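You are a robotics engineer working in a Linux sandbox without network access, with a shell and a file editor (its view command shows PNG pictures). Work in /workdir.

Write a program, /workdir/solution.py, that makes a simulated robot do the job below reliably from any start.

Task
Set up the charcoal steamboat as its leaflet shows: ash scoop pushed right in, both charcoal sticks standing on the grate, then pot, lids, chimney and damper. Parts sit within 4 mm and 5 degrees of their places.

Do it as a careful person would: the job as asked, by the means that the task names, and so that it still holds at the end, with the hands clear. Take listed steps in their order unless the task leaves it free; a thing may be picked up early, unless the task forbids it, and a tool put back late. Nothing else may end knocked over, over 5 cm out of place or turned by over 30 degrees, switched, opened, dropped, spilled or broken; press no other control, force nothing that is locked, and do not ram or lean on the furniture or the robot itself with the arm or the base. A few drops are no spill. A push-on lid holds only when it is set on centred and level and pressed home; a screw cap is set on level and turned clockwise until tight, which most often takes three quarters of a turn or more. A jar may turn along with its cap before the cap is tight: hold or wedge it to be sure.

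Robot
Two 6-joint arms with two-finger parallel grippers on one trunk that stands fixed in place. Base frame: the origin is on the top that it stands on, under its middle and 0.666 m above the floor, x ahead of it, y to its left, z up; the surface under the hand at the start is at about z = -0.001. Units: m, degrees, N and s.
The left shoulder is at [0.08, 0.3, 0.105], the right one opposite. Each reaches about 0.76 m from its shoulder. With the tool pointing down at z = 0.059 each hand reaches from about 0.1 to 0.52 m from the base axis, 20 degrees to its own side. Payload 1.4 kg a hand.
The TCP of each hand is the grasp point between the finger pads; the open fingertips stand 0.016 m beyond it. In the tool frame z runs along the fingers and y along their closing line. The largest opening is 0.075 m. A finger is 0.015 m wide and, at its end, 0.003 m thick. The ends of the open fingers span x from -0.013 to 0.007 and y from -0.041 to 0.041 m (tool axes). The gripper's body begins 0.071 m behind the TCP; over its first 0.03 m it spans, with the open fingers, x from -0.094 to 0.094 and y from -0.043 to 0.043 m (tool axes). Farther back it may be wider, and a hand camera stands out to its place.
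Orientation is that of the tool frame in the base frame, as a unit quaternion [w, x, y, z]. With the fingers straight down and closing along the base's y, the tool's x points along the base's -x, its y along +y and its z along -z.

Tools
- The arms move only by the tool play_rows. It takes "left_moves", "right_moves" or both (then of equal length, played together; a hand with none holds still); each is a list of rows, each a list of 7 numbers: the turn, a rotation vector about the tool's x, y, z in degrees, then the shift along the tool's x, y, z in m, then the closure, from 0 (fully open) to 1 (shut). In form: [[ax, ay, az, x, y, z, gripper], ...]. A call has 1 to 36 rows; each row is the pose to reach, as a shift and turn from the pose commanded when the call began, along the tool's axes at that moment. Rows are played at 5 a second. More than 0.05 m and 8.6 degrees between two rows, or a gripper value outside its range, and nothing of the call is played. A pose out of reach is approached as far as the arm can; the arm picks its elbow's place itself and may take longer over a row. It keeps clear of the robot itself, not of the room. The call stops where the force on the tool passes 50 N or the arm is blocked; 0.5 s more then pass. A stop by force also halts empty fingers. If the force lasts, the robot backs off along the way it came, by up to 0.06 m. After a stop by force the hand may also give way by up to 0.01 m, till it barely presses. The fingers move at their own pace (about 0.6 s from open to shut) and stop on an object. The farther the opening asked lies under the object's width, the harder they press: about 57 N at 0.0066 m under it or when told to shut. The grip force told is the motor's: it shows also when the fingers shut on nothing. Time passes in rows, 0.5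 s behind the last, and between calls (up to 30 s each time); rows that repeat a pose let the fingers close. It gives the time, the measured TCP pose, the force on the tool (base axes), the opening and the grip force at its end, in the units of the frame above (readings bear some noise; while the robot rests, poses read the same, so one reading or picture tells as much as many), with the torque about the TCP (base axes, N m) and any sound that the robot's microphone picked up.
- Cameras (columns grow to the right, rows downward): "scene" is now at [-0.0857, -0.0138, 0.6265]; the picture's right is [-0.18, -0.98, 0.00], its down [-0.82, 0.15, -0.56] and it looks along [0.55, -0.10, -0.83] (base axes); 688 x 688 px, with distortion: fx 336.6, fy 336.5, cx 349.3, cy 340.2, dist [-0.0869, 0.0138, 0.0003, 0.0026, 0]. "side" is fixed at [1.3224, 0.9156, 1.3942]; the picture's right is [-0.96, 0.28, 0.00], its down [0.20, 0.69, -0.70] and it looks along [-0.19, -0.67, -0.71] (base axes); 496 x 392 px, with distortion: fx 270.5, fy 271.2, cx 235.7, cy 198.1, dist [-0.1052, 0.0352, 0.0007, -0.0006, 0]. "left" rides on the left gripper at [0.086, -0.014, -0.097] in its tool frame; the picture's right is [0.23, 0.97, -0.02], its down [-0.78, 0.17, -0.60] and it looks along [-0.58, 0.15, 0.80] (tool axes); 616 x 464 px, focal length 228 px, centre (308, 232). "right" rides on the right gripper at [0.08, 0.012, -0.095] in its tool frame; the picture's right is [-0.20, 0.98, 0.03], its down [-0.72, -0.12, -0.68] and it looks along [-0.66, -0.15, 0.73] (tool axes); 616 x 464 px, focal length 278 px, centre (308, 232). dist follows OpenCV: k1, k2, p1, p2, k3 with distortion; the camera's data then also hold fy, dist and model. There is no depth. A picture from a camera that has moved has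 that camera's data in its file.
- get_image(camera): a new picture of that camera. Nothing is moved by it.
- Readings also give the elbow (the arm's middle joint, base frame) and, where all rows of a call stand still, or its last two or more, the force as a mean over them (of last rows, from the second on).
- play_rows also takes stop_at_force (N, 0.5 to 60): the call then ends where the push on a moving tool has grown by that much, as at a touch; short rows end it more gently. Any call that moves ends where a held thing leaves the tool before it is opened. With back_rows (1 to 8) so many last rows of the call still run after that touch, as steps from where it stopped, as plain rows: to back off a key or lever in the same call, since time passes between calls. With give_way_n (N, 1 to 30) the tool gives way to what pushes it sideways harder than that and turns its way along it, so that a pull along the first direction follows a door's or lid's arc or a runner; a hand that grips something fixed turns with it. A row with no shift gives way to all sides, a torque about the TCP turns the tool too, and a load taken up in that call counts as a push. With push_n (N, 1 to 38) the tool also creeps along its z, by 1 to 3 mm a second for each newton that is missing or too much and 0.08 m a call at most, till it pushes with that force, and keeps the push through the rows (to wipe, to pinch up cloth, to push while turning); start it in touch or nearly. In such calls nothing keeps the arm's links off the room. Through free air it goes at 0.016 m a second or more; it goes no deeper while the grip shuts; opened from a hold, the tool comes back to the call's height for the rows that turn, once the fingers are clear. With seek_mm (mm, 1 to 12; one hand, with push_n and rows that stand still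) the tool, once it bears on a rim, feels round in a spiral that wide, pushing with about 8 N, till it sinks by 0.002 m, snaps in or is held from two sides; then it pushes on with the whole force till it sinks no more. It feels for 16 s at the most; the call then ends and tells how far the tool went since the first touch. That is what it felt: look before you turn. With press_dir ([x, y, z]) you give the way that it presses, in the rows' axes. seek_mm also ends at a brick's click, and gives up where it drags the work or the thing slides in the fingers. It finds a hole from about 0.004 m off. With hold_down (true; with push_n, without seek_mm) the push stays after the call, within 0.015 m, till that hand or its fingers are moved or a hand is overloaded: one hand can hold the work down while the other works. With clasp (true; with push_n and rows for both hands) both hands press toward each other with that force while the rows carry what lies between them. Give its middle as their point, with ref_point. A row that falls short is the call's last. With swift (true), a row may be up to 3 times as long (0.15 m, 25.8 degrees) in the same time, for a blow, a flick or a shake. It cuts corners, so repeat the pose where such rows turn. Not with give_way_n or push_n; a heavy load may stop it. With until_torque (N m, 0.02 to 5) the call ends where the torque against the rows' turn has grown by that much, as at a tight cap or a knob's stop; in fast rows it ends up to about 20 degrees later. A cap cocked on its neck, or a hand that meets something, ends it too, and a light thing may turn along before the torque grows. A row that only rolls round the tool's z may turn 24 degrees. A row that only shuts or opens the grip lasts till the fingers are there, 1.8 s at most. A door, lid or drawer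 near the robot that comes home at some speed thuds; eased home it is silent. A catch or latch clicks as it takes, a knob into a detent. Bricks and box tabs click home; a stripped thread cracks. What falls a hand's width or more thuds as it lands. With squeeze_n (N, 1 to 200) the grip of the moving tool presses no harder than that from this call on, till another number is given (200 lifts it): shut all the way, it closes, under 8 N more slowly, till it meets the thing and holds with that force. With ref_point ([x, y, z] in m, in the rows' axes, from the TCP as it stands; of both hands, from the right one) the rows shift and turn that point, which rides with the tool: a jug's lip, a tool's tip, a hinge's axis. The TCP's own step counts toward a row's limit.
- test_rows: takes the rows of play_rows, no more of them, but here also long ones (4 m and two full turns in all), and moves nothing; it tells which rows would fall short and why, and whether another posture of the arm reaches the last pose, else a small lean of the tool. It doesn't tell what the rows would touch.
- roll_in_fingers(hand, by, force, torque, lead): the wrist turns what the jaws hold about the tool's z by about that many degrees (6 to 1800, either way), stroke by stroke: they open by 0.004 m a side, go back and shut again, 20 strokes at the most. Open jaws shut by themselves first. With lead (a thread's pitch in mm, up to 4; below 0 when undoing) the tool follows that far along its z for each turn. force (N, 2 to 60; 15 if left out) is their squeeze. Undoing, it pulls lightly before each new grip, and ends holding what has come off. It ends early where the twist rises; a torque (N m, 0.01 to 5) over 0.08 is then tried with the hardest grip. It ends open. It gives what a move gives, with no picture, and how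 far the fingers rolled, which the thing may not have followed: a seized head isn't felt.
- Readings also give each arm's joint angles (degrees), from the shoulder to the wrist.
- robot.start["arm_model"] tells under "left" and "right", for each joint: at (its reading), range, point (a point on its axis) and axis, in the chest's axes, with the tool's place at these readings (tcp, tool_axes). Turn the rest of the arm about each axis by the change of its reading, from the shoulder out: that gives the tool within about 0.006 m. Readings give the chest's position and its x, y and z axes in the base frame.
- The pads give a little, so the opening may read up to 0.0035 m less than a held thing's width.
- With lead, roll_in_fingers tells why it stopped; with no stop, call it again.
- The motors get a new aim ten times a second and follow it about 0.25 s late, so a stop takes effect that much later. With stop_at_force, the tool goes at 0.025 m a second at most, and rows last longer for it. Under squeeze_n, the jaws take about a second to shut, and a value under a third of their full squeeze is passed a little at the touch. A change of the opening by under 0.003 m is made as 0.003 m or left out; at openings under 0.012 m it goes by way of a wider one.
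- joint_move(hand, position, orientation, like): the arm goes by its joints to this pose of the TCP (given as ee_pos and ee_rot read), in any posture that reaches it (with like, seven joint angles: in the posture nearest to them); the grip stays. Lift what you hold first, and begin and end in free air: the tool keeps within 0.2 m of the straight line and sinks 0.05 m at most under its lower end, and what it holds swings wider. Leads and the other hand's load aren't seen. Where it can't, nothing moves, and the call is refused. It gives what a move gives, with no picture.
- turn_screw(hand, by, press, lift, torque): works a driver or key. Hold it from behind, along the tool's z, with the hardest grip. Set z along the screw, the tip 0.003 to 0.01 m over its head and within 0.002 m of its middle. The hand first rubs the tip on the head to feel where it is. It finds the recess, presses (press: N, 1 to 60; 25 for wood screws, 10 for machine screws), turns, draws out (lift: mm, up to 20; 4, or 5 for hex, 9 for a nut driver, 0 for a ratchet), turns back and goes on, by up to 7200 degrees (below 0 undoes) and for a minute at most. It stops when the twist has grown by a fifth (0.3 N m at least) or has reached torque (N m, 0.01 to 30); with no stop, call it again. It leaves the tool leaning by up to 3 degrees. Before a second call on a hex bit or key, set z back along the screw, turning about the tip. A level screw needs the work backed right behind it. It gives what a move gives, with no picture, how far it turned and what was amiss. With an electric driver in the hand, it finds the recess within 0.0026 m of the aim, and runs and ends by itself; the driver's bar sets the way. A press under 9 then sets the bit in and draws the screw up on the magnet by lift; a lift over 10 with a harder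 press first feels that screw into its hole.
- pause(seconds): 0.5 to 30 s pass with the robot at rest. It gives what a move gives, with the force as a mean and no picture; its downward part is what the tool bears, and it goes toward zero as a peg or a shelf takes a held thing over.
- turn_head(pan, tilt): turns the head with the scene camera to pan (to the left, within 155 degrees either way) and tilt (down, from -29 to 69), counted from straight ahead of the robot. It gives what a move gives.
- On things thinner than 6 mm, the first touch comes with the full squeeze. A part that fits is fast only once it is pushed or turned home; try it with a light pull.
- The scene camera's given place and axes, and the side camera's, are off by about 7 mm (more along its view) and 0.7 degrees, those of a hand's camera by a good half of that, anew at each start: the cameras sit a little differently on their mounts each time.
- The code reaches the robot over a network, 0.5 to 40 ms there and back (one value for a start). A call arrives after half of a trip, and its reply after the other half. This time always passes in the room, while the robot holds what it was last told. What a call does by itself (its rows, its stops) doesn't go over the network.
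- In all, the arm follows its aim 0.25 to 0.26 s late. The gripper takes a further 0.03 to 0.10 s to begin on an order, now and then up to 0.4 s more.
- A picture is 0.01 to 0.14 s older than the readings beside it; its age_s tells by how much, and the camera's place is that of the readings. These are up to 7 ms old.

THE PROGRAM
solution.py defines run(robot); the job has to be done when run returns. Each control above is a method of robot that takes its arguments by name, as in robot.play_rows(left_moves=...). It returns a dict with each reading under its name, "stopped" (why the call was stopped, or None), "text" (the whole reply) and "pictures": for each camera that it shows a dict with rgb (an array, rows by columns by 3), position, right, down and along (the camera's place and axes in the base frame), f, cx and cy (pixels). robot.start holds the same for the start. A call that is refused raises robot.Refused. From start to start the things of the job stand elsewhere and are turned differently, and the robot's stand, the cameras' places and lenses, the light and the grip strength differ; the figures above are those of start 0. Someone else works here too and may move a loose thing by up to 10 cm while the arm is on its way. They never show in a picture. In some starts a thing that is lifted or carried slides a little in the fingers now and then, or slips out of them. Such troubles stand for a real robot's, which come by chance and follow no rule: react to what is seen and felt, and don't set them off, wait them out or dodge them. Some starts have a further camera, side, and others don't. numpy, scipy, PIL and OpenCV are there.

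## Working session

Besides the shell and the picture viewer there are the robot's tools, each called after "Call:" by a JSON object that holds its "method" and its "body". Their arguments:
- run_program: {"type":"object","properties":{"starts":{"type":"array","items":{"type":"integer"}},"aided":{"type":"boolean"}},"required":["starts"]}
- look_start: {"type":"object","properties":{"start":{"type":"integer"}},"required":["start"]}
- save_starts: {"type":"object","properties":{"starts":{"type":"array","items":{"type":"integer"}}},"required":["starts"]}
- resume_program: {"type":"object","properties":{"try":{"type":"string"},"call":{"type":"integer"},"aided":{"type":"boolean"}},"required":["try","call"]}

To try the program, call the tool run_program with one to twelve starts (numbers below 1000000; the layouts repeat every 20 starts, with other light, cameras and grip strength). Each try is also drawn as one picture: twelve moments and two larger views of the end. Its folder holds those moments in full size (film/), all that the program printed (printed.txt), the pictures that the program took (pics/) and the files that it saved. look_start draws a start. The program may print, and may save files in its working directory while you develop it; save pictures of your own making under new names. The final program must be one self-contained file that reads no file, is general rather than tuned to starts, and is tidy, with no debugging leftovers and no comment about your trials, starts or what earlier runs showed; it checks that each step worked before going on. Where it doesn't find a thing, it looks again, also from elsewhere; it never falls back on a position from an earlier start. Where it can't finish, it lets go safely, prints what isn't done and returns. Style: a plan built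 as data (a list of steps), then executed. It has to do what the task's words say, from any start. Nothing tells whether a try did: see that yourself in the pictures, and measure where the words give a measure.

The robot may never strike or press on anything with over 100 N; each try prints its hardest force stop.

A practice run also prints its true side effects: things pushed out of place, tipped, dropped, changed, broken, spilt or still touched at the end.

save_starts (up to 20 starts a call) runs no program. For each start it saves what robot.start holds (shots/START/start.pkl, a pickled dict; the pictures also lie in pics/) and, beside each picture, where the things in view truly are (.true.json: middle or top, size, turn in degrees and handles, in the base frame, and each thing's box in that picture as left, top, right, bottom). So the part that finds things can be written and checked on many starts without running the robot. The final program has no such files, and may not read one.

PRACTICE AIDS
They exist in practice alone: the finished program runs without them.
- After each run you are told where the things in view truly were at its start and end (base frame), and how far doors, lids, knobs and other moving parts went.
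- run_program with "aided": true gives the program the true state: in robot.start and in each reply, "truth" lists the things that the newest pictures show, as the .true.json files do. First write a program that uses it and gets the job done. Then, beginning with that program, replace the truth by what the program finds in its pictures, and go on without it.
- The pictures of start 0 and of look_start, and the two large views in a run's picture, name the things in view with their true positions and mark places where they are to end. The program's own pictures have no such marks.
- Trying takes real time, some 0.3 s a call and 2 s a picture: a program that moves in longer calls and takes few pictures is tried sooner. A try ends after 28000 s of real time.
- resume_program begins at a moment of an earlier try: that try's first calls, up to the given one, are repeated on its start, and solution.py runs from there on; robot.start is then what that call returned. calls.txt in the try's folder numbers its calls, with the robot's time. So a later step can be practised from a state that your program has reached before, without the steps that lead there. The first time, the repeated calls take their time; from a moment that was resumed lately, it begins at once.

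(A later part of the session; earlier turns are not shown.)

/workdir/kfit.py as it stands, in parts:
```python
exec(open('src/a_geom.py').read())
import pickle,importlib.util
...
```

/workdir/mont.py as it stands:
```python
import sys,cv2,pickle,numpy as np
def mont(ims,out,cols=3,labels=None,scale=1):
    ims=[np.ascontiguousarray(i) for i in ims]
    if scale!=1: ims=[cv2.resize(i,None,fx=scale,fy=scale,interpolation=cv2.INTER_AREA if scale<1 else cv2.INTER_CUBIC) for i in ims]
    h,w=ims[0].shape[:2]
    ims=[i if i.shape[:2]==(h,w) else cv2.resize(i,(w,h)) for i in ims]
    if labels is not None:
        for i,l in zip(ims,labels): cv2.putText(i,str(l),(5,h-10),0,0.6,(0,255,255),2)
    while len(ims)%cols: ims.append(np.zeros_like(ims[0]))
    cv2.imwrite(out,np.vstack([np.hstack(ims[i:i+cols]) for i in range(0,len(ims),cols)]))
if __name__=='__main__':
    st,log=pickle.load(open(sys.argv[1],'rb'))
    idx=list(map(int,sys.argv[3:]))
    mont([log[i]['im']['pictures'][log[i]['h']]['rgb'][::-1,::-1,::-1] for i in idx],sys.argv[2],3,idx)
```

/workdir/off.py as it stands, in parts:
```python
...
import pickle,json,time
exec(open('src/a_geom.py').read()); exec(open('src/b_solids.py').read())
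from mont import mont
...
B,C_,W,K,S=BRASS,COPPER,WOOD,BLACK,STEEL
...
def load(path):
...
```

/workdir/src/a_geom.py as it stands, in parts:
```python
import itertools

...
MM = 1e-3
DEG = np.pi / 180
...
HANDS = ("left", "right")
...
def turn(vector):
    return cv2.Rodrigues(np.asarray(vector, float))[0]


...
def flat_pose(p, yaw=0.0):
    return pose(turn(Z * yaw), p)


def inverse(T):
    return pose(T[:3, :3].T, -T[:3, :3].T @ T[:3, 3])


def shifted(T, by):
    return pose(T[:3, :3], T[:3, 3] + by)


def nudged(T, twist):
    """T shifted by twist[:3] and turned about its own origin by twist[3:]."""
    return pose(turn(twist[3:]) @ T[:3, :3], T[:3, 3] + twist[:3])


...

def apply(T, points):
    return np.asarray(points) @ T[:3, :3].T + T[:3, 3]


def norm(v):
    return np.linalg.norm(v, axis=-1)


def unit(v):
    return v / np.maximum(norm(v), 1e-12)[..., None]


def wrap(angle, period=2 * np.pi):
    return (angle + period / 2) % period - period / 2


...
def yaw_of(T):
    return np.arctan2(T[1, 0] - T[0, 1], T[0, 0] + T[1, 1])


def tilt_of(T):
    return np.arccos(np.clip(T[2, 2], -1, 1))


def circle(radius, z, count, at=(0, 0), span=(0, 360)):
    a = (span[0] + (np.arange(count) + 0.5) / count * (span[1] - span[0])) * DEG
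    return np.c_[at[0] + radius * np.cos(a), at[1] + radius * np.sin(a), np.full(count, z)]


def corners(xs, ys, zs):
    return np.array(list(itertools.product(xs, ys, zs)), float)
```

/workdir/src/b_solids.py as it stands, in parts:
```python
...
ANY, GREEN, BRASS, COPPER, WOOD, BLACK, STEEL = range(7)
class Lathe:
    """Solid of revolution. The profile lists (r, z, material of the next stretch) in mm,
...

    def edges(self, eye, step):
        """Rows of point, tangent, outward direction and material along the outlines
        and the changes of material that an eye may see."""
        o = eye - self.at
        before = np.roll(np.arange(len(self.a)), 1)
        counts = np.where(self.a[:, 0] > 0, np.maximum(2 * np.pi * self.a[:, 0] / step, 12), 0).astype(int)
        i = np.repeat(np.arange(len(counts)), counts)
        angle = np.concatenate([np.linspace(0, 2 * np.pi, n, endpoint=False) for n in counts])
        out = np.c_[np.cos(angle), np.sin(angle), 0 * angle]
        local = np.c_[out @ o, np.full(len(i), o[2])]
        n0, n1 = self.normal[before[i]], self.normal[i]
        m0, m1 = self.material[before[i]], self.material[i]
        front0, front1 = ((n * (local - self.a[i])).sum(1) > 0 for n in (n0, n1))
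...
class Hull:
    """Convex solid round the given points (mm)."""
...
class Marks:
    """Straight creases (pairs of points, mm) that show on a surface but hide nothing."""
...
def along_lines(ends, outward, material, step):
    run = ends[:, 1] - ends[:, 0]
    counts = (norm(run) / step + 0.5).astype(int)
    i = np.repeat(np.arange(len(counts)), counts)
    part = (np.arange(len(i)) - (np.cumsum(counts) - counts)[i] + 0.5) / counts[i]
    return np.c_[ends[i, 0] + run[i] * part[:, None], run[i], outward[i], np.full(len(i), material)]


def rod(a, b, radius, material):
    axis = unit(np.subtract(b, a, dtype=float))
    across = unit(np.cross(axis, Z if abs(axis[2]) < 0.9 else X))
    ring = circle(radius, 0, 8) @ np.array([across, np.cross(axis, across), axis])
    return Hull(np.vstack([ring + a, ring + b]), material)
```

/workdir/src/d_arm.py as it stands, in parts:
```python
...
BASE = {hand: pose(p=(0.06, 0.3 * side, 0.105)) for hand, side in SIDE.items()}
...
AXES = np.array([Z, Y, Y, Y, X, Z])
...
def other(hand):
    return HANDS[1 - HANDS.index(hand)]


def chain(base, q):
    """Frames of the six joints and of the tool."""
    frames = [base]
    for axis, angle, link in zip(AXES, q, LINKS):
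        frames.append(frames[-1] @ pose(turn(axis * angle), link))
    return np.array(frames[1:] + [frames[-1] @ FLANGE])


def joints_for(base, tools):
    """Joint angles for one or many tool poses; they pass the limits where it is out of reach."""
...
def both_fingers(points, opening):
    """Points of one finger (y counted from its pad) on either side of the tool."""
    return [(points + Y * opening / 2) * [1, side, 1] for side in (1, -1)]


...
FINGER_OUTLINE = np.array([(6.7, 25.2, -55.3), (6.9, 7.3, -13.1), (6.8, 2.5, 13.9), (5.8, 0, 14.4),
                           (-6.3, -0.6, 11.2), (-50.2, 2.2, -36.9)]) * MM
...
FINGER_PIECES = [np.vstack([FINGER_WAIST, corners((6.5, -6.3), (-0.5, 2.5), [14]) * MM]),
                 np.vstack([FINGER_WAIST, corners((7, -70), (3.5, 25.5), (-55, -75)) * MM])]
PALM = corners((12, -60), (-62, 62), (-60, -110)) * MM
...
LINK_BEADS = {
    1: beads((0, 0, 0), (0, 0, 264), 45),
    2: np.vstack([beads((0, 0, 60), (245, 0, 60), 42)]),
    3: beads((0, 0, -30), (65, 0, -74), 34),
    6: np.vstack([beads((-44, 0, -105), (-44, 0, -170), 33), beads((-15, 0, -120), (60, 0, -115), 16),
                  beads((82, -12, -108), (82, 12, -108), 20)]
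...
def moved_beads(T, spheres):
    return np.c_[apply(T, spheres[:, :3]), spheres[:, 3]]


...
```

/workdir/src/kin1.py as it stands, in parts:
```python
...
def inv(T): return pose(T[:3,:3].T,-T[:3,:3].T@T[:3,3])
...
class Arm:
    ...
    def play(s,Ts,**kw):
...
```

View /workdir/v/a.png

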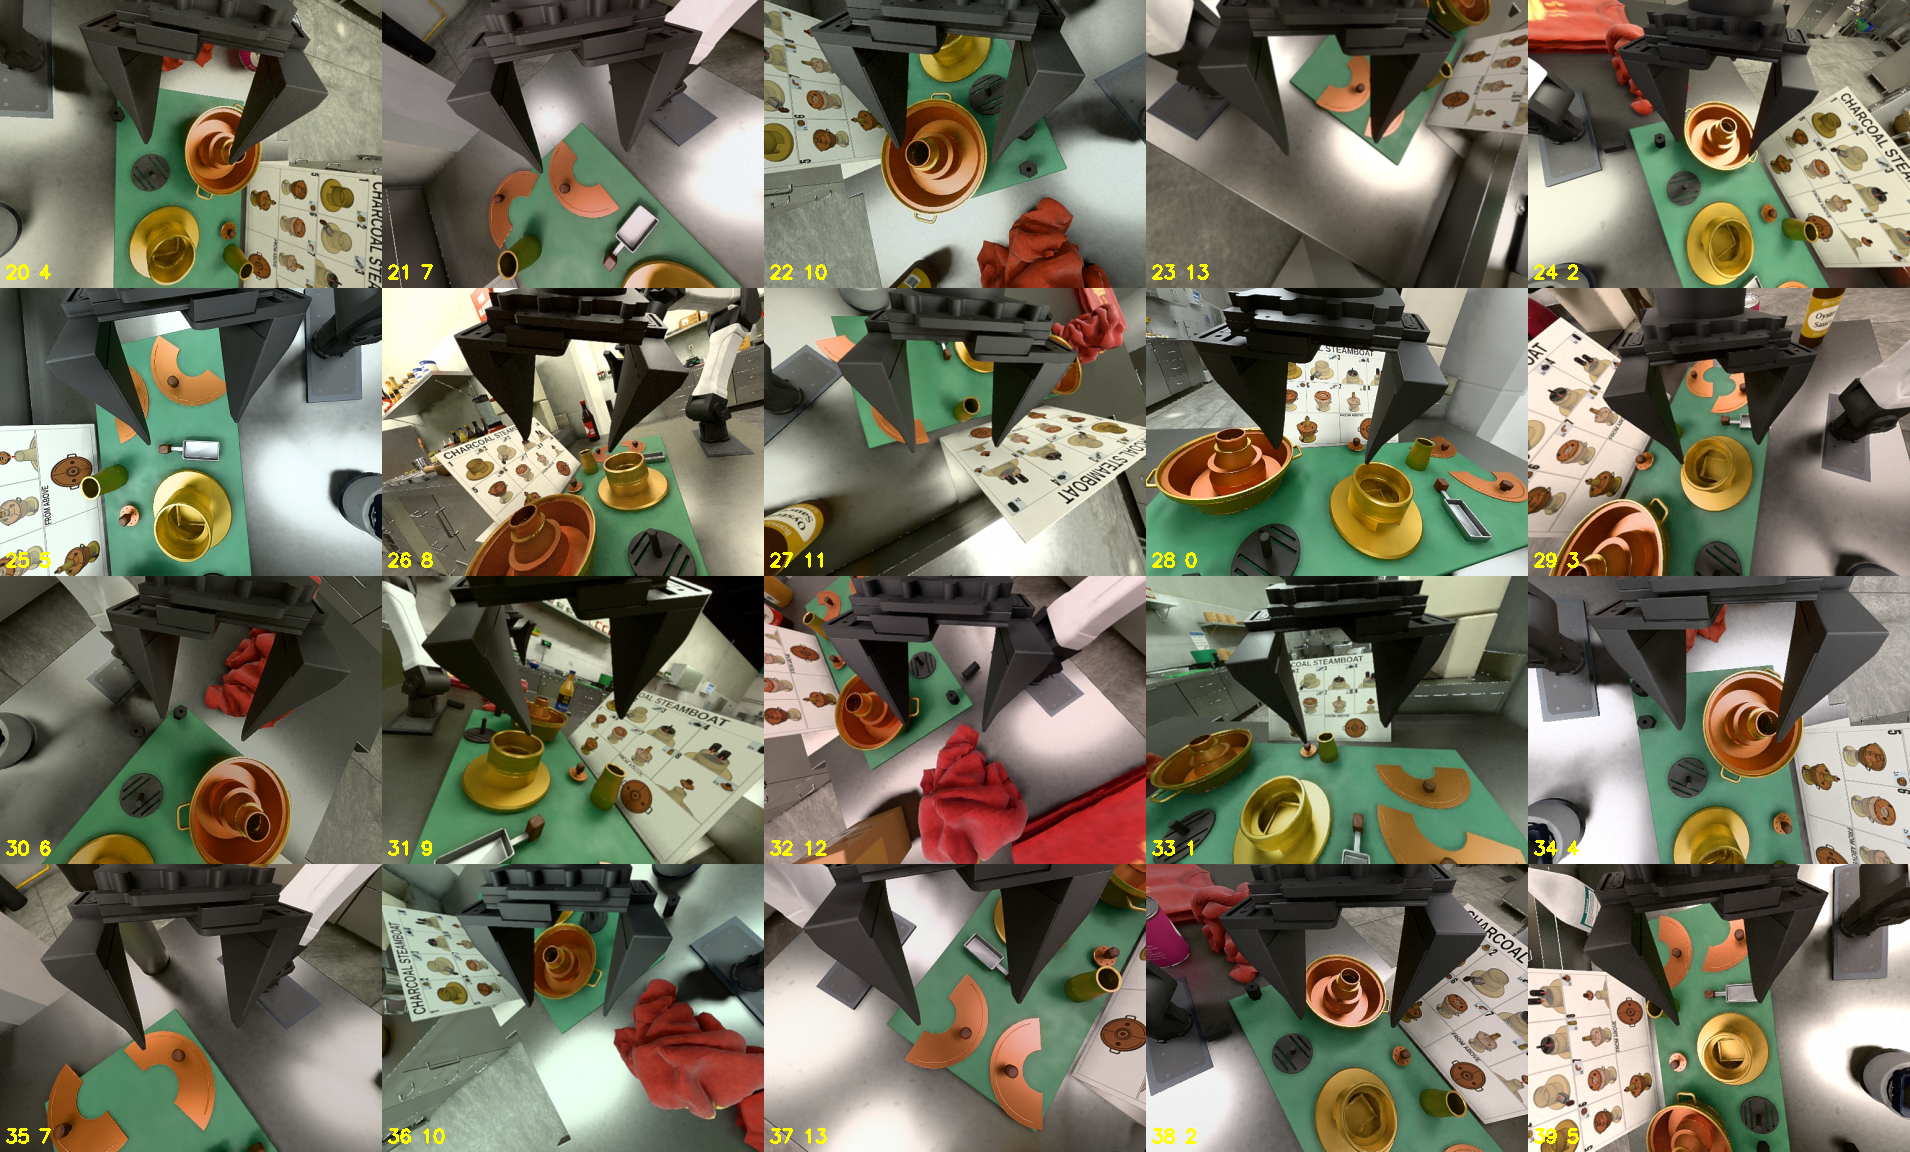

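```bash
cd /workdir && cp src/a_geom.py old/a_geom0.py && cp src/b_solids.py old/b_solids0.py && sed -i "s#src/a_geom.py#old/a_geom0.py#; s#src/b_solids.py#old/b_solids0.py#" off.py kfit.py && python - <<'E'
s=open('src/b_solids.py').read()
s=s.replace('''    def edges(self, eye, step):
        """Rows of point''','''    def distance(self, points):
        p = points - self.at
        rz, run = np.c_[norm(p[:, :2]), p[:, 2]][:, None] - self.a, self.b - self.a
        along = np.clip((rz * run).sum(2) / (run ** 2).sum(1), 0, 1)
        gap = norm(rz - along[..., None] * run).min(1)
        return gap if self.cut is None else np.hypot(gap, np.maximum(p[:, 1] + self.cut, 0))

    def edges(self, eye, step):
        """Rows of point''')
s=s.replace('''    def edges(self, eye, step):
        front = self.sides @ np.r_[eye, 1] > 0
        outline = front[:, 0] != front[:, 1]
        return along_lines(self.ends[outline], self.sides[outline, :, :3].sum(1), self.material, step)
''','''    def distance(self, points):
        return (points @ self.planes[:, :3].T + self.planes[:, 3]).max(1)

    def edges(self, eye, step):
        front, normals = self.sides @ np.r_[eye, 1] > 0, self.sides[..., :3]
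        crease = front.all(1) & ((normals[:, 0] * normals[:, 1]).sum(1) < 0.1)
        shown = crease | (front[:, 0] != front[:, 1])
        return along_lines(self.ends[shown], normals[shown].sum(1), self.material, step)
''')
s=s.replace('''    def edges(self, eye, step):
        return along_lines(self.ends, np.zeros''','''    def distance(self, points):
        return np.full(len(points), np.inf)

    def edges(self, eye, step):
        return along_lines(self.ends, np.zeros''')
s+='''

def chamfered_box(half_width, ys, zs, chamfer, material):
    xs, inset = np.array([-half_width, half_width]), np.array([chamfer, -chamfer])
    return Hull(np.vstack([corners(xs, ys + inset, zs), corners(xs + inset, ys, zs)]), material)
'''
open('src/b_solids.py','w').write(s)
s=open('src/a_geom.py').read()
a=s.index('def nudged'); b=s.index('def apply')
s=s[:a]+'''def nudge(twist):
    return pose(turn(twist[3:]), twist[:3])


def screws(T):
    """Columns: how a small shift along, or turn about, each axis of T moves the world's origin."""
    R = T[:3, :3]
    return np.block([[R, np.cross(T[:3, 3], R.T).T], [np.zeros((3, 3)), R]])


'''+s[b:]
open('src/a_geom.py','w').write(s)
E
cat > src/c_parts.py <<'E'


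# ---------------------------------------------------------------- the parts' shapes (mm, before scaling)

class Shape:
    """A kind of part: its solids, after how many degrees about z it looks the same (0: round),
    and the ways in which it can lie, each with its own such period."""

    def __init__(self, solids, period, rests=()):
        self.solids, self.period = solids, period * DEG
        self.rests = [(np.eye(4), self.period)] + [(T, again * DEG) for T, again in rests]
        self.points = np.unique(np.vstack([solid.edges(eye, 8 * MM)[:, :3] for solid in solids
                                           for eye in (Z, -Z, X, -X)]).round(5), axis=0)
        self.low, self.high = self.points.min(0), self.points.max(0)
        self.middle = (self.low + self.high) / 2
        self.radius = norm(self.points - self.middle).max() + 4 * MM

    def cast(self, eye, rays):
        depth, material = np.full(len(rays), np.inf), np.full(len(rays), ANY)
        near = np.flatnonzero(norm(np.cross(unit(rays), eye - self.middle)) < self.radius)
        for solid in self.solids if len(near) else ():
            t, met = solid.cast(eye, rays[near])
            first = t < depth[near]
            depth[near[first]], material[near[first]] = t[first], met[first]
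        return depth, material

    def distance(self, points):
        gap = norm(np.maximum(np.maximum(self.low - points, points - self.high), 0))
        near = gap < 0.05
        if near.any():
            gap[near] = np.min([solid.distance(points[near]) for solid in self.solids], axis=0)
        return gap


def knob(z, at=(0, 0)):
    outline = (0, 0), (5.5, 0), (5.5, 4), (10.4, 8.7), (10.4, 20.3), (8, 23), (0, 23)
    return Lathe([(r, z + up, WOOD) for r, up in outline], at)


def of(material, *outline):
    return [(r, z, material) for r, z in outline]


BOARD = Shape([Hull(corners((-355, 355), (-160, 160), (-11.3, 0)), GREEN)], 180)
STAND = Shape(
    [Lathe(of(BRASS, (0, 0), (82, 0), (84.7, 2), (84.7, 9.1), (82, 11.8), (50.1, 11.8), (50.1, 72.2), (48.2, 74.3),
              (45.3, 74.3), (45.3, 44.7), (34.8, 44.7), (34.8, 38), (45, 38), (45, 11.8), (0, 11.8))),
     Marks([[(x, -45.2, 12), (x, -45.2, 34)] for x in (-21.8, 21.8)]),
     Hull(corners((-23, 23), (22.2, 24.9), (11, 23.3)), BRASS)]
    + [Hull(corners((21.5 * s, 23.3 * s), (-38, 22.2), (11, 19.5)), BRASS) for s in (1, -1)], 360)
SCOOP = Shape(
    [chamfered_box(18.8, (-12.1, 60.4), (0.4, 17.7), 2, STEEL),
     chamfered_box(8.4, (-60.6, -40.4), (1.4, 26), 1.5, WOOD),
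     Hull(corners((-3.8, 3.8), (-40.4, -12.1), (7.7, 9.2)), STEEL)], 360)
GRATE = Shape(
    [Lathe(of(BLACK, (0, 0), (42.6, 0), (42.6, 5.5), (5.7, 5.5), (5.7, 46.3), (0, 46.3))),
     Marks([[(-x, s * y, 5.5), (x, s * y, 5.5)]
            for s in (1, -1) for x, y in ((30, 15.1), (30, 19.7), (22, 27.7), (22, 32.3))])], 180)
STICK = Shape([Hull(np.vstack([circle(14.3, z, 6) for z in (0, 42.8)]), BLACK)], 60,
              [(pose(turn(Y * 90 * DEG), (-0.0214, 0, 0.0124)), 180)])
POT = Shape(
    [Lathe(of(COPPER, (0, 8.3), (52, 8.3), (52, 0), (56, 0), (56, 8.3))
           + of(BRASS, (80.2, 8.3), (94.5, 57), (102.9, 61.1), (102.9, 71.1), (100.4, 71.1))
           + of(COPPER, (100.4, 61.9), (91.2, 61.9), (77, 13), (46.8, 13), (46.8, 34.4), (36.6, 58), (43, 59),
                (43, 61.9), (34.8, 61.9))
           + of(BRASS, (22.6, 88), (27.8, 89.5), (27.8, 91.5))
           + of(COPPER, (22.9, 91.5), (22.9, 110), (19.7, 110.4), (19.5, 70), (0, 70)))]
    + [rod((s * 120.8, y, 45), end, 3.4, BRASS) for s in (1, -1)
       for y, end in ((19.2, (s * 120.8, -19.2, 45)), (19.2, (s * 92, 20.6, 47)), (-19.2, (s * 92, -20.6, 47)))], 180)
LID = Shape([Lathe(of(COPPER, (37.2, 0), (96.9, 0), (96.9, 3.4), (37.2, 3.4)), cut=0.9), knob(3.4, (0, -63.3))], 360)
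CHIMNEY = Shape([Lathe(of(BRASS, (24, 0), (26.7, 0), (26.7, 24.9), (21.4, 57.3), (21.4, 70), (22.1, 71.5),
                          (22.1, 73.5), (18.8, 73.5), (18.5, 57), (24, 24)))], 0)
DAMPER = Shape([Lathe(of(COPPER, (0, 0), (16, 0), (16, 9.7), (23.9, 9.7), (23.9, 11.9), (0, 11.9))), knob(12.2)], 0)
E
cat > src/e_vision.py <<'E'


# ---------------------------------------------------------------- pictures

def ramp(value, zero, one):
    return np.clip((value - zero) / (one - zero), 0, 1)


def likeness(rgb):
    """How much each pixel looks like each material, from 0 to 1."""
    hue, saturation, value = cv2.split(cv2.cvtColor(rgb / np.float32(255), cv2.COLOR_RGB2HSV))
    hue, chroma = np.where(hue > 300, hue - 360, hue), saturation * value
    coloured = ramp(chroma, 0.03, 0.09) * ramp(saturation, 0.15, 0.3)

    def hues(a, b, c, d):
        return ramp(hue, a, b) * ramp(hue, d, c)

    return np.dstack([np.ones_like(hue),
                      coloured * hues(100, 120, 170, 185),
                      coloured * hues(28, 36, 85, 105),
                      coloured * hues(2, 9, 31, 40),
                      ramp(saturation, 0.1, 0.25) * hues(-20, -5, 40, 60) * ramp(value, 0.75, 0.5),
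                      ramp(value, 0.6, 0.35) * ramp(chroma, 0.13, 0.06),
                      ramp(saturation, 0.4, 0.2) * ramp(value, 0.1, 0.25)])


def pick_pixels(image, pixels):
    return cv2.remap(image, pixels.astype(np.float32), None, cv2.INTER_LINEAR, borderMode=cv2.BORDER_REPLICATE)


def grey_balance(images):
    """Gains that take the camera's colour cast out of the nearly grey pixels."""
    pixels = np.vstack([image[::8, ::8].reshape(-1, 3) for image in images])
    pixels, gains = pixels[(pixels.min(1) > 50) & (pixels.max(1) < 235)], np.ones(3)
    for spread in (0.25, 0.18, 0.12):
        tint = pixels * gains / (pixels * gains).mean(1, keepdims=True)
        gains /= np.median(tint[np.ptp(tint, axis=1) < spread], axis=0)
    return gains.astype(np.float32)


class View:
    """A hand camera's picture, with the stance of both arms when it was taken."""

    def __init__(self, hand, picture, stances, gains):
        self.hand, self.stances, self.camera = hand, stances, None
        self.image = cv2.GaussianBlur(np.float32(picture["rgb"]), (0, 0), 0.6) * gains
        self.f, self.centre = picture["f"], np.array([picture["cx"], picture["cy"]]) - 0.5
        self.free = np.zeros(self.image.shape[:2], np.uint8)

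    def local(self, points):
        return (points - self.camera[:3, 3]) @ self.camera[:3, :3]

    def project(self, points):
        p = self.local(points)
        return p[..., :2] / np.maximum(p[..., 2:], 5 * MM) * self.f + self.centre

    def rays(self, pixels):
        return unit(np.c_[(pixels - self.centre) / self.f, np.ones(len(pixels))] @ self.camera[:3, :3].T)

    def normals(self, points, tangents):
        return unit(self.project(points + unit(tangents) * 1e-4) - self.project(points))[:, ::-1] * [1, -1]

    def shows(self, points):
        u, v = np.clip(self.project(points), 0, np.array(self.free.shape[::-1]) - 1).astype(int).T
        return (self.free[v, u] > 0) & (self.local(points)[:, 2] > 0.025)

    def blank(self, mask, points):
        if self.local(points)[:, 2].max() > 0.02:
            cv2.fillConvexPoly(mask, cv2.convexHull(self.project(points).astype(np.int32)), 0)

    def find_edges(self, pixels, normals, inner, outer, reach):
        """Along each normal: the offset of the best edge between the two materials, and how good it is."""
        half = 2 * int(np.ceil(reach.max())) + 6
        offsets, rows = np.arange(-half, half + 1) / 2, np.arange(len(pixels))
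        line = pixels[:, None] + normals[:, None] * offsets[:, None]
        aside = normals[:, None, ::-1] * [1.5, -1.5]
        strips = [pick_pixels(self.image, line + k * aside) for k in (-1, 0, 1)]
        colours = sum(strips) / 3
        brightness = colours.mean(2) + 10
        contrast = norm(np.roll(colours, -1, 1) - np.roll(colours, 1, 1))
        like = likeness(colours)
        like_inner, like_outer = like[rows, :, inner], like[rows, :, outer]
        inside = np.maximum(np.roll(like_inner, 3, 1), np.roll(like_inner, 5, 1))
        outside = np.roll(np.where(outer[:, None] == ANY, 1 - 0.8 * like_inner, like_outer), -4, 1)
        brighter = ramp(np.roll(brightness, -4, 1) / np.roll(brightness, 4, 1), 1.05, 1.35)
        outside = np.maximum(outside, brighter * ((inner == BLACK) & (outer == ANY))[:, None])
        straight = contrast ** 2 / (contrast ** 2 + norm(strips[0] - strips[2]) ** 2 + 1e-3)
        good = (0.15 + 0.85 * inside) * (0.15 + 0.85 * outside) * straight * contrast / (contrast + 0.1 * brightness)
        good *= (contrast >= np.roll(contrast, 1, 1)) & (contrast > np.roll(contrast, -1, 1)) & (contrast > 3)
        good *= np.abs(offsets) <= reach[:, None]
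        k = np.clip((good * np.exp(-0.5 * (offsets / reach[:, None]) ** 2)).argmax(1), 1, 2 * half - 1)
        a, b, c = (contrast[rows, k + i] for i in (-1, 0, 1))
        return offsets[k] + np.clip((a - c) / (4 * (a - 2 * b + c) - 1e-6), -0.25, 0.25), good[rows, k]


def mount_from_fingers(views, mount):
    """Shifts the camera's place on the hand until the open fingers' outline lies on the pictures' edges."""
    edges = 0
    for view in views:
        dx, dy = (cv2.Sobel(np.log(view.image + 15), -1, *order) for order in ((1, 0), (0, 1)))
        strength = (dx * dx + dy * dy).sum(2, keepdims=True) + 1.5
        edges = edges + np.dstack([(dx * dx - dy * dy).sum(2), 2 * (dx * dy).sum(2)]) / strength
    view = views[0]
    view.camera = mount
    ends = np.vstack([np.stack([line[:-1], line[1:]], 1)
                      for line in both_fingers(FINGER_OUTLINE, view.stances[view.hand].opening)])
    rows = along_lines(ends, np.zeros((len(ends), 3)), BLACK, 2.5 * MM)
    nx, ny = view.normals(rows[:, :3], rows[:, 3:6]).T
    best = np.zeros(3)
    for span, step, blur in ((12, 1.0, 2.0), (1.5, 0.25, 0.7)):
        shifts = best + corners(*[np.arange(-span, span + 0.01, step) * MM] * 3)
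        met = pick_pixels(cv2.GaussianBlur(edges, (0, 0), blur), view.project(rows[:, :3] - shifts[:, None]))
        best = shifts[(met[..., 0] @ (nx * nx - ny * ny) + met[..., 1] @ (2 * nx * ny)).argmax()]
    return shifted(mount, best)
E
cat > src/f_scene.py <<'E'


# ---------------------------------------------------------------- what is known about the scene

def spread(shift, tilt, yaw, rise=None):
    """Standard deviations of a pose, from mm and degrees."""
    return np.r_[np.array([shift, shift, shift if rise is None else rise]) * MM, np.array([tilt, tilt, yaw]) * DEG]


class Belief:
    """Gaussian belief over all unknowns. `x` is tried out against the evidence, then kept or dropped."""

    def __init__(self):
        self.x, self.mean, self.cov, self.info = np.zeros(0), np.zeros(0), np.zeros((0, 0)), None

    def add(self, sigma):
        block = len(self.x) + np.arange(len(sigma))
        self.x, self.mean, self.cov = (np.pad(a, (0, len(sigma))) for a in (self.x, self.mean, self.cov))
        self.fade(block, 0, sigma)
        return block

    def fade(self, block, kept, sigma):
        """Keeps only a share of what is known about a block, and adds new doubt."""
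        self.x[block] *= kept
        self.mean[block] *= kept
        self.cov[block] *= kept
        self.cov[:, block] *= kept
        self.cov[block, block] += np.square(sigma)

    def weigh(self, J, gaps, weights, reach):
        """Robust least squares of gaps = J @ change, together with what was known before."""
        prior, change = np.linalg.inv(self.cov), np.zeros(len(self.x))
        for share in (1, 0.7, 0.5, 0.4, 0.35, 0.35):
            weighted = J.T * (weights / (1 + ((gaps - J @ change) / (0.5 + share * reach)) ** 2) ** 2)
            self.info = prior + weighted @ J
            change = np.linalg.solve(self.info, weighted @ gaps + prior @ (self.mean - self.x))
        self.x += change

    def keep(self):
        cov = np.linalg.inv(self.info)
        self.mean, self.cov = self.x.copy(), (cov + cov.T) / 2


Stance = collections.namedtuple("Stance", "joints opening play")
Outline = collections.namedtuple("Outline", "points pixels normals inner outer")
JOINT_PLAY = np.full(6, 0.17 * DEG)


class ArmModel:
    """Where an arm and its camera truly are for given readings: the base, the joints' zeros and
    the camera's mount are off by unknown amounts, and the joints have some play."""

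    def __init__(self, belief, hand, mount):
        self.belief, self.hand, self.mount, self.gains = belief, hand, mount, np.ones(3, np.float32)
        self.base_error = belief.add(spread(9, 0.8, 0.5))
        self.zeros = belief.add(np.array([0.4, 0.8, 1.3, 3, 2.5, 2.5]) * DEG)
        self.mount_error = belief.add(spread(0.8, 0.35, 0.35))
        self.play = belief.add(JOINT_PLAY)

    @property
    def base(self):
        return shifted(BASE[self.hand], -7 * MM * Z) @ nudge(self.belief.x[self.base_error])

    def offsets(self, play):
        return self.belief.x[self.zeros] + self.belief.x[play]

    def frames(self, stance):
        return chain(self.base, stance.joints + self.offsets(stance.play))

    def screws(self, stance):
        frames, S = self.frames(stance), np.zeros((6, len(self.belief.x)))
        S[:, self.base_error] = screws(self.base)
        S[:, self.zeros] = S[:, stance.play] = np.array([screws(T)[:, 3:] @ a for T, a in zip(frames, AXES)]).T
        return S


class Body:
    """A part and what is believed about its pose: in the world, or in the tool frame of the hand
    that holds it. The world's z counts from the top of the board."""

    def __init__(self, belief, name, shape, size):
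        self.belief, self.name, self.shape, self.size = belief, name, shape, size
        self.block, self.known, self.holder = belief.add(np.ones(6)), False, None
        self.pivot = self.anchor = np.eye(4)

    @property
    def scale(self):
        return 1 + self.belief.x[self.size]

    @property
    def pose(self):
        return self.pivot @ nudge(self.belief.x[self.block]) @ self.anchor

    @property
    def middle(self):
        return apply(self.pose, self.shape.middle * self.scale)

    def assume(self, T, sigma, holder=None):
        self.pivot = np.eye(4) if holder else pose(p=apply(T, self.shape.middle * self.scale))
        self.anchor, self.known, self.holder = inverse(self.pivot) @ T, True, holder
        self.belief.fade(self.block, 0, sigma)

    def points(self, T):
        return apply(T, self.shape.points * self.scale)

    def local(self, T, points):
        return (points - T[:3, 3]) @ T[:3, :3] / self.scale

    def distance(self, T, points):
        return self.shape.distance(self.local(T, points)) * self.scale.min()

    def lying(self, rest):
        """The rest pose at true size, with its middle over the origin and its underside at z = 0."""
        middle = apply(rest, self.shape.middle * self.scale)
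        return shifted(rest, -np.r_[middle[:2], self.points(rest)[:, 2].min()])


PARTS = {"stand": STAND, "pot": POT, "first lid": LID, "second lid": LID, "grate": GRATE, "scoop": SCOOP,
         "chimney": CHIMNEY, "damper": DAMPER, "first stick": STICK, "second stick": STICK}
MAP_CORNER, MAP_CELL, MAP_SIZE = np.array([-0.05, -0.6]), 4 * MM, (190, 300)


class Scene:
    """Fits the parts' shapes, the arms' errors and the common sizes to the edges in the pictures."""

    def __init__(self, mounts):
        belief = self.belief = Belief()
        self.arms = {hand: ArmModel(belief, hand, mounts[hand]) for hand in HANDS}
        size = belief.add([0.06, 0.12])[[0, 0, 1]]
        self.parts = {name: Body(belief, name, shape, size) for name, shape in PARTS.items()}
        self.board = Body(belief, "board", BOARD, belief.add([0.1, 0.1, 0.1]))

    @property
    def bodies(self):
        return [body for body in (self.board, *self.parts.values()) if body.known]

    @property
    def table_height(self):
        return BOARD.low[2] * self.board.scale[2]

    def beyond_board(self, points):
        """How far points lie outside the board, along its length and its depth."""
        return (np.abs(self.board.local(self.board.pose, points)) - BOARD.high)[..., :2] * self.board.scale[:2]

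    def pose_in(self, view, body):
        return self.arms[body.holder].frames(view.stances[body.holder])[6] @ body.pose if body.holder else body.pose

    def aim(self, view):
        """Sets the view's camera and blanks out the robot. Gives the camera's screws."""
        arm, stance = self.arms[view.hand], view.stances[view.hand]
        tool, S = arm.frames(stance)[6], arm.screws(stance)
        S[:, arm.mount_error] = screws(tool)
        view.camera = tool @ nudge(self.belief.x[arm.mount_error]) @ arm.mount
        view.free[1:-1, 1:-1] = 1
        for hand, stance in view.stances.items():
            frames = self.arms[hand].frames(stance)
            for piece in [PALM] + [p for piece in FINGER_PIECES for p in both_fingers(piece, stance.opening)]:
                view.blank(view.free, apply(frames[6], piece))
            for link in LINK_BEADS if hand != view.hand else (1,):
                spheres = moved_beads(frames[link], LINK_BEADS[link])
                depths = view.local(spheres[:, :3])[:, 2]
                for centre, depth, radius in zip(view.project(spheres[:, :3]), depths, spheres[:, 3]):
                    if depth > 0.06:
                        cv2.circle(view.free, centre.astype(int).tolist(), int(view.f * radius / depth), 0, -1)
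        view.free = cv2.erode(view.free, np.ones((7, 7), np.uint8))
        return S

    def cast(self, view, rays):
        depth, material = np.full(len(rays), np.inf), np.full(len(rays), ANY)
        for body in self.bodies:
            T = self.pose_in(view, body)
            t, met = body.shape.cast(body.local(T, view.camera[:3, 3]), rays @ T[:3, :3] / body.scale)
            depth, material = np.minimum(t, depth), np.where(t < depth, met, material)
        return depth, material

    def outline(self, view, body):
        """Points on the edges of a body that the view should show, about five pixels apart."""
        T, eye = self.pose_in(view, body), view.camera[:3, 3]
        local_eye = body.local(T, eye)
        step = (2 + 30 * min(body.shape.radius, 0.25)) * max(norm(local_eye - body.shape.middle), 0.1) / view.f
        rows = np.vstack([solid.edges(local_eye, step) for solid in body.shape.solids])
        rows = rows[view.shows(apply(T, rows[:, :3] * body.scale))]
        points = apply(T, rows[:, :3] * body.scale)
        pixels, normals = view.project(points), view.normals(points, rows[:, 3:6] * body.scale @ T[:3, :3].T)
        outward = view.project(points + unit(rows[:, 6:9]) @ T[:3, :3].T * 1e-4) - pixels
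        normals[(outward * normals).sum(1) < 0] *= -1
        depth, material = self.cast(view, view.rays(np.vstack([pixels, pixels + 2 * normals])))
        shown = depth[:len(rows)] > norm(points - eye) - 1.5 * MM
        return Outline(*(a[shown] for a in (points, pixels, normals, rows[:, 9].astype(int), material[len(rows):])))

    def evidence(self, view, body, camera_screws, reach):
        """For each outline point: how the unknowns move it, its gap to the picture's edge, its weight, its reach."""
        line, T = self.outline(view, body), self.pose_in(view, body)
        if len(line.points) < 4:
            return None
        p = view.local(line.points)
        pull = np.c_[line.normals, -(line.normals * p[:, :2]).sum(1) / p[:, 2]] * view.f / p[:, 2:]
        pull = pull @ view.camera[:3, :3].T
        S = -camera_screws + (self.arms[body.holder].screws(view.stances[body.holder]) if body.holder else 0)
        S[:, body.block] = screws(T @ inverse(body.pose) @ shifted(body.pivot, self.belief.x[body.block[:3]]))
        J = np.c_[pull, np.cross(line.points, pull)] @ S
        for k, column in zip(body.size, (pull @ T[:3, :3] * body.local(T, line.points)).T):
            J[:, k] += column
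        reach = np.minimum(reach, 2 + 3 * np.sqrt((J @ self.belief.cov * J).sum(1)))
        gaps, good = view.find_edges(line.pixels, line.normals, line.inner, line.outer, reach)
        faint = (line.inner == line.outer) | (line.inner == ANY)
        good = good * np.where(faint, np.where(reach < 4.5, 0.4, 0.04), 1)
        variance = 0.4 ** 2 + (0.3 * MM * view.f / p[:, 2]) ** 2 + (0.05 * reach) ** 2
        return J, gaps, good / variance / max(1, good.sum() / 20), reach

    def fit(self, views, bodies, reaches, fresh=True):
        """Moves the belief until the outlines meet the edges. Cameras move along only in fresh views."""
        for reach in reaches:
            found = [(np.zeros((0, len(self.belief.x))), [], [], [])]
            for view in views:
                S = self.aim(view) if fresh else np.zeros((6, len(self.belief.x)))
                found += filter(None, (self.evidence(view, body, S, reach) for body in bodies))
            self.belief.weigh(*map(np.concatenate, zip(*found)))
        for view in views if fresh else ():
            self.aim(view)

    def support(self, views, body):
        """The share of the body's outline that lies on fitting edges, and the number of points shown."""
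        met = [np.zeros(0)]
        for view in views:
            line = self.outline(view, body)
            line = Outline(*(a[(line.inner != line.outer) & (line.inner != ANY)] for a in line))
            if len(line.points):
                reach = np.full(len(line.points), 1.5)
                met.append(ramp(view.find_edges(*line[1:], reach)[1], 0.04, 0.25))
        met = np.concatenate(met)
        return met.sum() / (len(met) + 4), len(met)

    def colour_map(self, views):
        """Gives a function: how much the unexplained pixels show a material at a height, over a ground grid."""
        layers = []
        for view in views:
            free = view.free.copy()
            for body in self.bodies:
                if body is not self.board:
                    view.blank(free, body.points(self.pose_in(view, body)))
            small = cv2.pyrDown(view.image)
            like = likeness(small)
            like[..., BLACK] *= ramp(np.log(small.max(2) + 10), np.log(200), np.log(25))
            layers.append(like * free[::2, ::2, None])
        cells = self.map_points(np.dstack(np.meshgrid(*map(np.arange, MAP_SIZE))))

        @functools.cache
        def level(z):
            total = 0
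            for view, like in zip(views, layers):
                near = ramp(norm(cells - view.camera[:3, 3]), 0.7, 0.25).astype(np.float32)
                total = total + pick_pixels(like, view.project(cells + Z * z) / 2) * near[..., None]
            return np.moveaxis(total / (total[..., :1] + 0.1), 2, 0).copy()

        return lambda material, z: level(round(z / (6 * MM)) * 6 * MM)[material]

    @staticmethod
    def map_points(cells):
        return np.concatenate([MAP_CORNER + cells * MAP_CELL, np.zeros(cells.shape[:-1] + (1,))], -1)

    def guesses(self, views, body, count):
        """The poses in which the body's colours, set off against their surroundings, match the views best."""
        shown, found = self.colour_map(views), []
        cells = self.map_points(np.dstack(np.meshgrid(*map(np.arange, MAP_SIZE))))
        beyond = self.beyond_board(cells).max(2)
        for rest, period in body.shape.rests:
            rest = body.lying(rest)
            probes = top_probes(body, rest)
            yaws = np.arange(0, period - 0.01, 12 * DEG) if period else [0]
            for ground, allowed in ((0, beyond < 0), (self.table_height, (beyond > 0.008) & (beyond < 0.2))):
                scores = np.zeros((len(yaws),) + allowed.shape, np.float32)
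                for score, yaw in zip(scores, yaws):
                    for point, material, weight in probes:
                        dx, dy = np.round((turn(Z * yaw) @ point)[:2] / MAP_CELL).astype(int)
                        score += weight * np.roll(shown(material, ground + point[2]), (-dy, -dx), (0, 1))
                best = scores.max(0) * allowed
                for i, j in np.argwhere((best == cv2.dilate(best, np.ones((7, 7)))) & (best > 0.03)):
                    found.append((best[i, j], flat_pose(cells[i, j] + Z * ground, yaws[scores[:, i, j].argmax()]) @ rest))
        return [T for _, T in sorted(found, key=lambda guess: -guess[0])[:count]]

    def try_poses(self, views, body, poses, sigma, reaches, holder=None):
        """Fits the body from each pose. Gives the best support and the pose that has it."""
        results, before = [(0, None)], self.belief.x.copy()
        for T in poses:
            body.assume(T, sigma, holder)
            best = sorted(views, key=lambda view: -view.shows(body.points(self.pose_in(view, body))).mean()
                          / norm(view.local(self.pose_in(view, body)[:3, 3])))[:5]
            self.fit(best, [body], reaches, fresh=False)
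            results.append((self.support(best, body)[0], body.pose))
            self.belief.x = before.copy()
        body.known = False
        return max(results, key=lambda result: result[0])

    def find(self, views, body):
        """Searches the board and the table round it for a loose part."""
        body.known, body.holder, level = False, None, spread(5, 0.1, 12, 0.5)
        guesses = self.guesses(views, body, 10 if body.shape is STICK else 3)
        share, T = self.try_poses(views, body, guesses, level, (7, 4, 2))
        if share > 0.5:
            body.assume(T, level)
        return body.known

    def survey(self, views):
        """Calibrates both arms and finds what the first round of views shows."""
        for hand, arm in self.arms.items():
            own = [view for view in views if view.hand == hand]
            arm.gains = grey_balance([view.image for view in own])
            for view in own:
                view.image *= arm.gains
            arm.mount = mount_from_fingers(own, arm.mount)
        for view in views:
            self.aim(view)
        green = np.uint8(self.colour_map(views)(GREEN, 0) > 0.4)
        centre, sides, angle = cv2.minAreaRect(cv2.findNonZero(cv2.morphologyEx(green, cv2.MORPH_OPEN, np.ones((5, 5)))))
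        yaw = wrap((angle + 90 * (sides[0] > sides[1])) * DEG, np.pi) - np.pi / 2
        self.board.assume(flat_pose(self.map_points(np.array(centre)), yaw), spread(40, 0.05, 8, 0.05))
        self.belief.x[self.board.size[:2]] = np.sort(sides)[::-1] * MAP_CELL / (2 * BOARD.high[:2]) - 1
        stand, pot = self.parts["stand"], self.parts["pot"]
        for body in (stand, pot):
            for T in self.guesses(views, body, 1):
                body.assume(shifted(T, -Z * T[2, 3]), spread(40, 0.1, 0.1, 0.2))
        self.fit(views, self.bodies, (40, 28, 18, 10, 6, 3))
        stand.assume(flat_pose(stand.pose[:3, 3] * [1, 1, 0], yaw_of(self.board.pose)), spread(20, 0.1, 0.7, 0.2))
        for body in list(self.parts.values())[1:]:
            self.find(views, body)
        self.fit(views, self.bodies, (4, 3, 2))
        self.belief.keep()


def top_probes(body, rest):
    """Points on the body's upper side with their materials, and, weighted against them, points beside it."""
    step = body.shape.radius / 9
    grid = corners(np.arange(-12, 13) * step, np.arange(-12, 13) * step, [0])
    eye = 5 * Z
    depth, material = body.shape.cast(body.local(rest, eye), unit(grid - eye) @ rest[:3, :3] / body.scale)
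    on = np.isfinite(depth)
    top, material = eye + unit(grid - eye)[on] * depth[on, None], material[on]
    gaps = norm(grid[~on, None, :2] - top[:, :2])
    beside = (gaps.min(1) > 4 * MM) & (gaps.min(1) < 6 * MM + step)
    nearest = gaps.argmin(1)[beside]
    probes = []
    for points, materials, sign in ((top, material, 1), (grid[~on][beside] + Z * top[nearest, 2:], material[nearest], -1)):
        counts = np.bincount(materials)
        for kind in np.flatnonzero(counts):
            chosen = points[materials == kind][::counts[kind] // 30 + 1]
            probes += [(point, kind, sign * np.sqrt(counts[kind]) / np.sqrt(counts).sum() / len(chosen))
                       for point in chosen]
    return probes
E
sed -i 's/^import itertools/import collections\nimport functools\nimport itertools/' src/a_geom.py
cat > dev.py <<'E'
import os; os.environ['OMP_NUM_THREADS']=os.environ['OPENBLAS_NUM_THREADS']='1'
import glob,pickle,time,sys
for f in sorted(glob.glob('src/?_*.py')): exec(compile(open(f).read(),f,'exec'))
cv2.setNumThreads(1)
from mont import mont
np.set_printoptions(precision=2,suppress=True,linewidth=220)
TRUTH=pickle.load(open('v/truth.pkl','rb'))
def readpose(r,h):
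    q=list(r[h+'_ee_rot']); return pose(Rotation.from_quat(q[1:]+q[:1]).as_matrix(),r[h+'_ee_pos'])
def campose(p): return pose(Rotation.from_matrix(np.array([p['right'],p['down'],p['along']]).T).as_matrix(),p['position'])
def loadsurvey(s):
    st,log=pickle.load(open(glob.glob(f'runs/00[67]_start{s}/log.pkl')[0],'rb'))
    M={h:inverse(readpose(st,h))@campose(st['pictures'][h]) for h in HANDS}; sc=Scene(M); views=[]
    for h,r,im in log:
        p=im['pictures'][h]; o=other(h)
        S={h:Stance(joints_for(BASE[h],campose(p)@inverse(M[h])),r[h+'_opening'],sc.belief.add(JOINT_PLAY)),o:Stance(joints_for(BASE[o],readpose(r,o)),r[o+'_opening'],sc.arms[o].play)}
        views.append(View(h,p,S,sc.arms[h].gains))
    return sc,views
def draw(sc,v,z=1):
    im=cv2.resize(np.uint8(np.clip(v.image[:,:,::-1],0,255)*np.where(v.free,1,.75)[...,None]),None,fx=z,fy=z,interpolation=cv2.INTER_CUBIC)
    for b in sc.bodies:
        l=sc.outline(v,b)
        if not len(l.points): continue
        g=v.find_edges(*l[1:],np.full(len(l.points),1.5))[1]
        for u,w in zip((l.pixels+.5)*z-.5,g): cv2.circle(im,tuple(np.round(u*16).astype(int)),14,(255,60,0) if w>.12 else (255,0,255),-1,cv2.LINE_AA,4)
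    return im[::-1,::-1]
def truescale(tr):
    t={x['name'].split()[-1]:x for x in tr}
    return np.sum([t['pot']['size'][0],t['pot']['size'][1],t['stand']['size'][0],t['lid']['size'][0]])/(.25+.2062+.1696+.1945),np.sum([t[n]['size'][2] for n in('pot','stand','chimney','grate')])/(.11+.07415+.07317+.04677)
def compare(sc,tr):
    bs=[b for b in sc.parts.values() if b.known and not b.holder]; A=np.array([b.middle for b in bs])
    ts=[min([x for x in tr if x['name'].endswith(b.name.split()[-1])],key=lambda x:norm(x['centre']-b.middle)) for b in bs]; B=np.array([t['centre'] for t in ts])
    a,b=A[:,0]+1j*A[:,1],B[:,0]+1j*B[:,1]; w=np.ones(len(a))
    for i in range(8):
        ma,mb=np.average(a,weights=w),np.average(b,weights=w); th=np.angle((w*(b-mb)*np.conj(a-ma)).sum()); e=(a-ma)*np.exp(1j*th)+mb-b; w=1/(1+(abs(e)/.002)**2)
    dz=A[:,2]-B[:,2]; dz-=np.median(dz); out={}
    for bd,t,x,z in zip(bs,ts,e,dz):
        out[bd.name]=(abs(x)*1000,z*1000,wrap(yaw_of(bd.pose)+th-t['yaw']*DEG,bd.shape.period)/DEG if bd.shape.period and not t['tilt'] else 0,tilt_of(bd.pose)/DEG-t['tilt'])
    return out
E
cat > t9.py <<'E'
from dev import *
from multiprocessing import Pool
def one(s):
    sc,views=loadsurvey(s); t=time.time(); sc.survey(views); t=time.time()-t; tr=TRUTH[s%20]; c=compare(sc,tr)
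    sup={n:sc.support(views,b)[0] for n,b in sc.parts.items() if b.known}
    print(s,f'{t:.0f}s','scale err%',(sc.parts['pot'].scale[1:]-truescale(tr))*100,'med',np.median(np.abs(list(c.values())),0)[:3],'sup',*[f'{v*10:.0f}' for v in sup.values()],'MISSING',[n for n in sc.parts if n not in c],'BAD',{n:np.round(e,1).tolist() for n,e in c.items() if (np.abs(e)>[1.6,1.6,3,3]).any()},flush=True)
    if len(sys.argv)==2: mont([draw(sc,v) for v in views[:12]],'v/a.png',4,range(12),.8)
    pickle.dump((sc.belief.x,{n:(b.known,b.pose,b.scale) for n,b in [('board',sc.board),*sc.parts.items()]},{h:a.mount for h,a in sc.arms.items()}),open(f'v/S{s}.pkl','wb'))
if __name__=='__main__': Pool(2).map(one,list(map(int,sys.argv[1:])) or range(20,40),1)
E
python t9.py 20
```

```text
20 11s scale err% [0.27 0.81] med [1.04 0.28 0.29] sup 9 8 10 9 10 9 9 8 9 9 MISSING [] BAD {'second lid': [2.2, -0.3, 0.4, 0.0], 'grate': [0.4, 0.2, -80.0, 0.0], 'first stick': [2.0, -0.5, 0.2, 0.0]}
```

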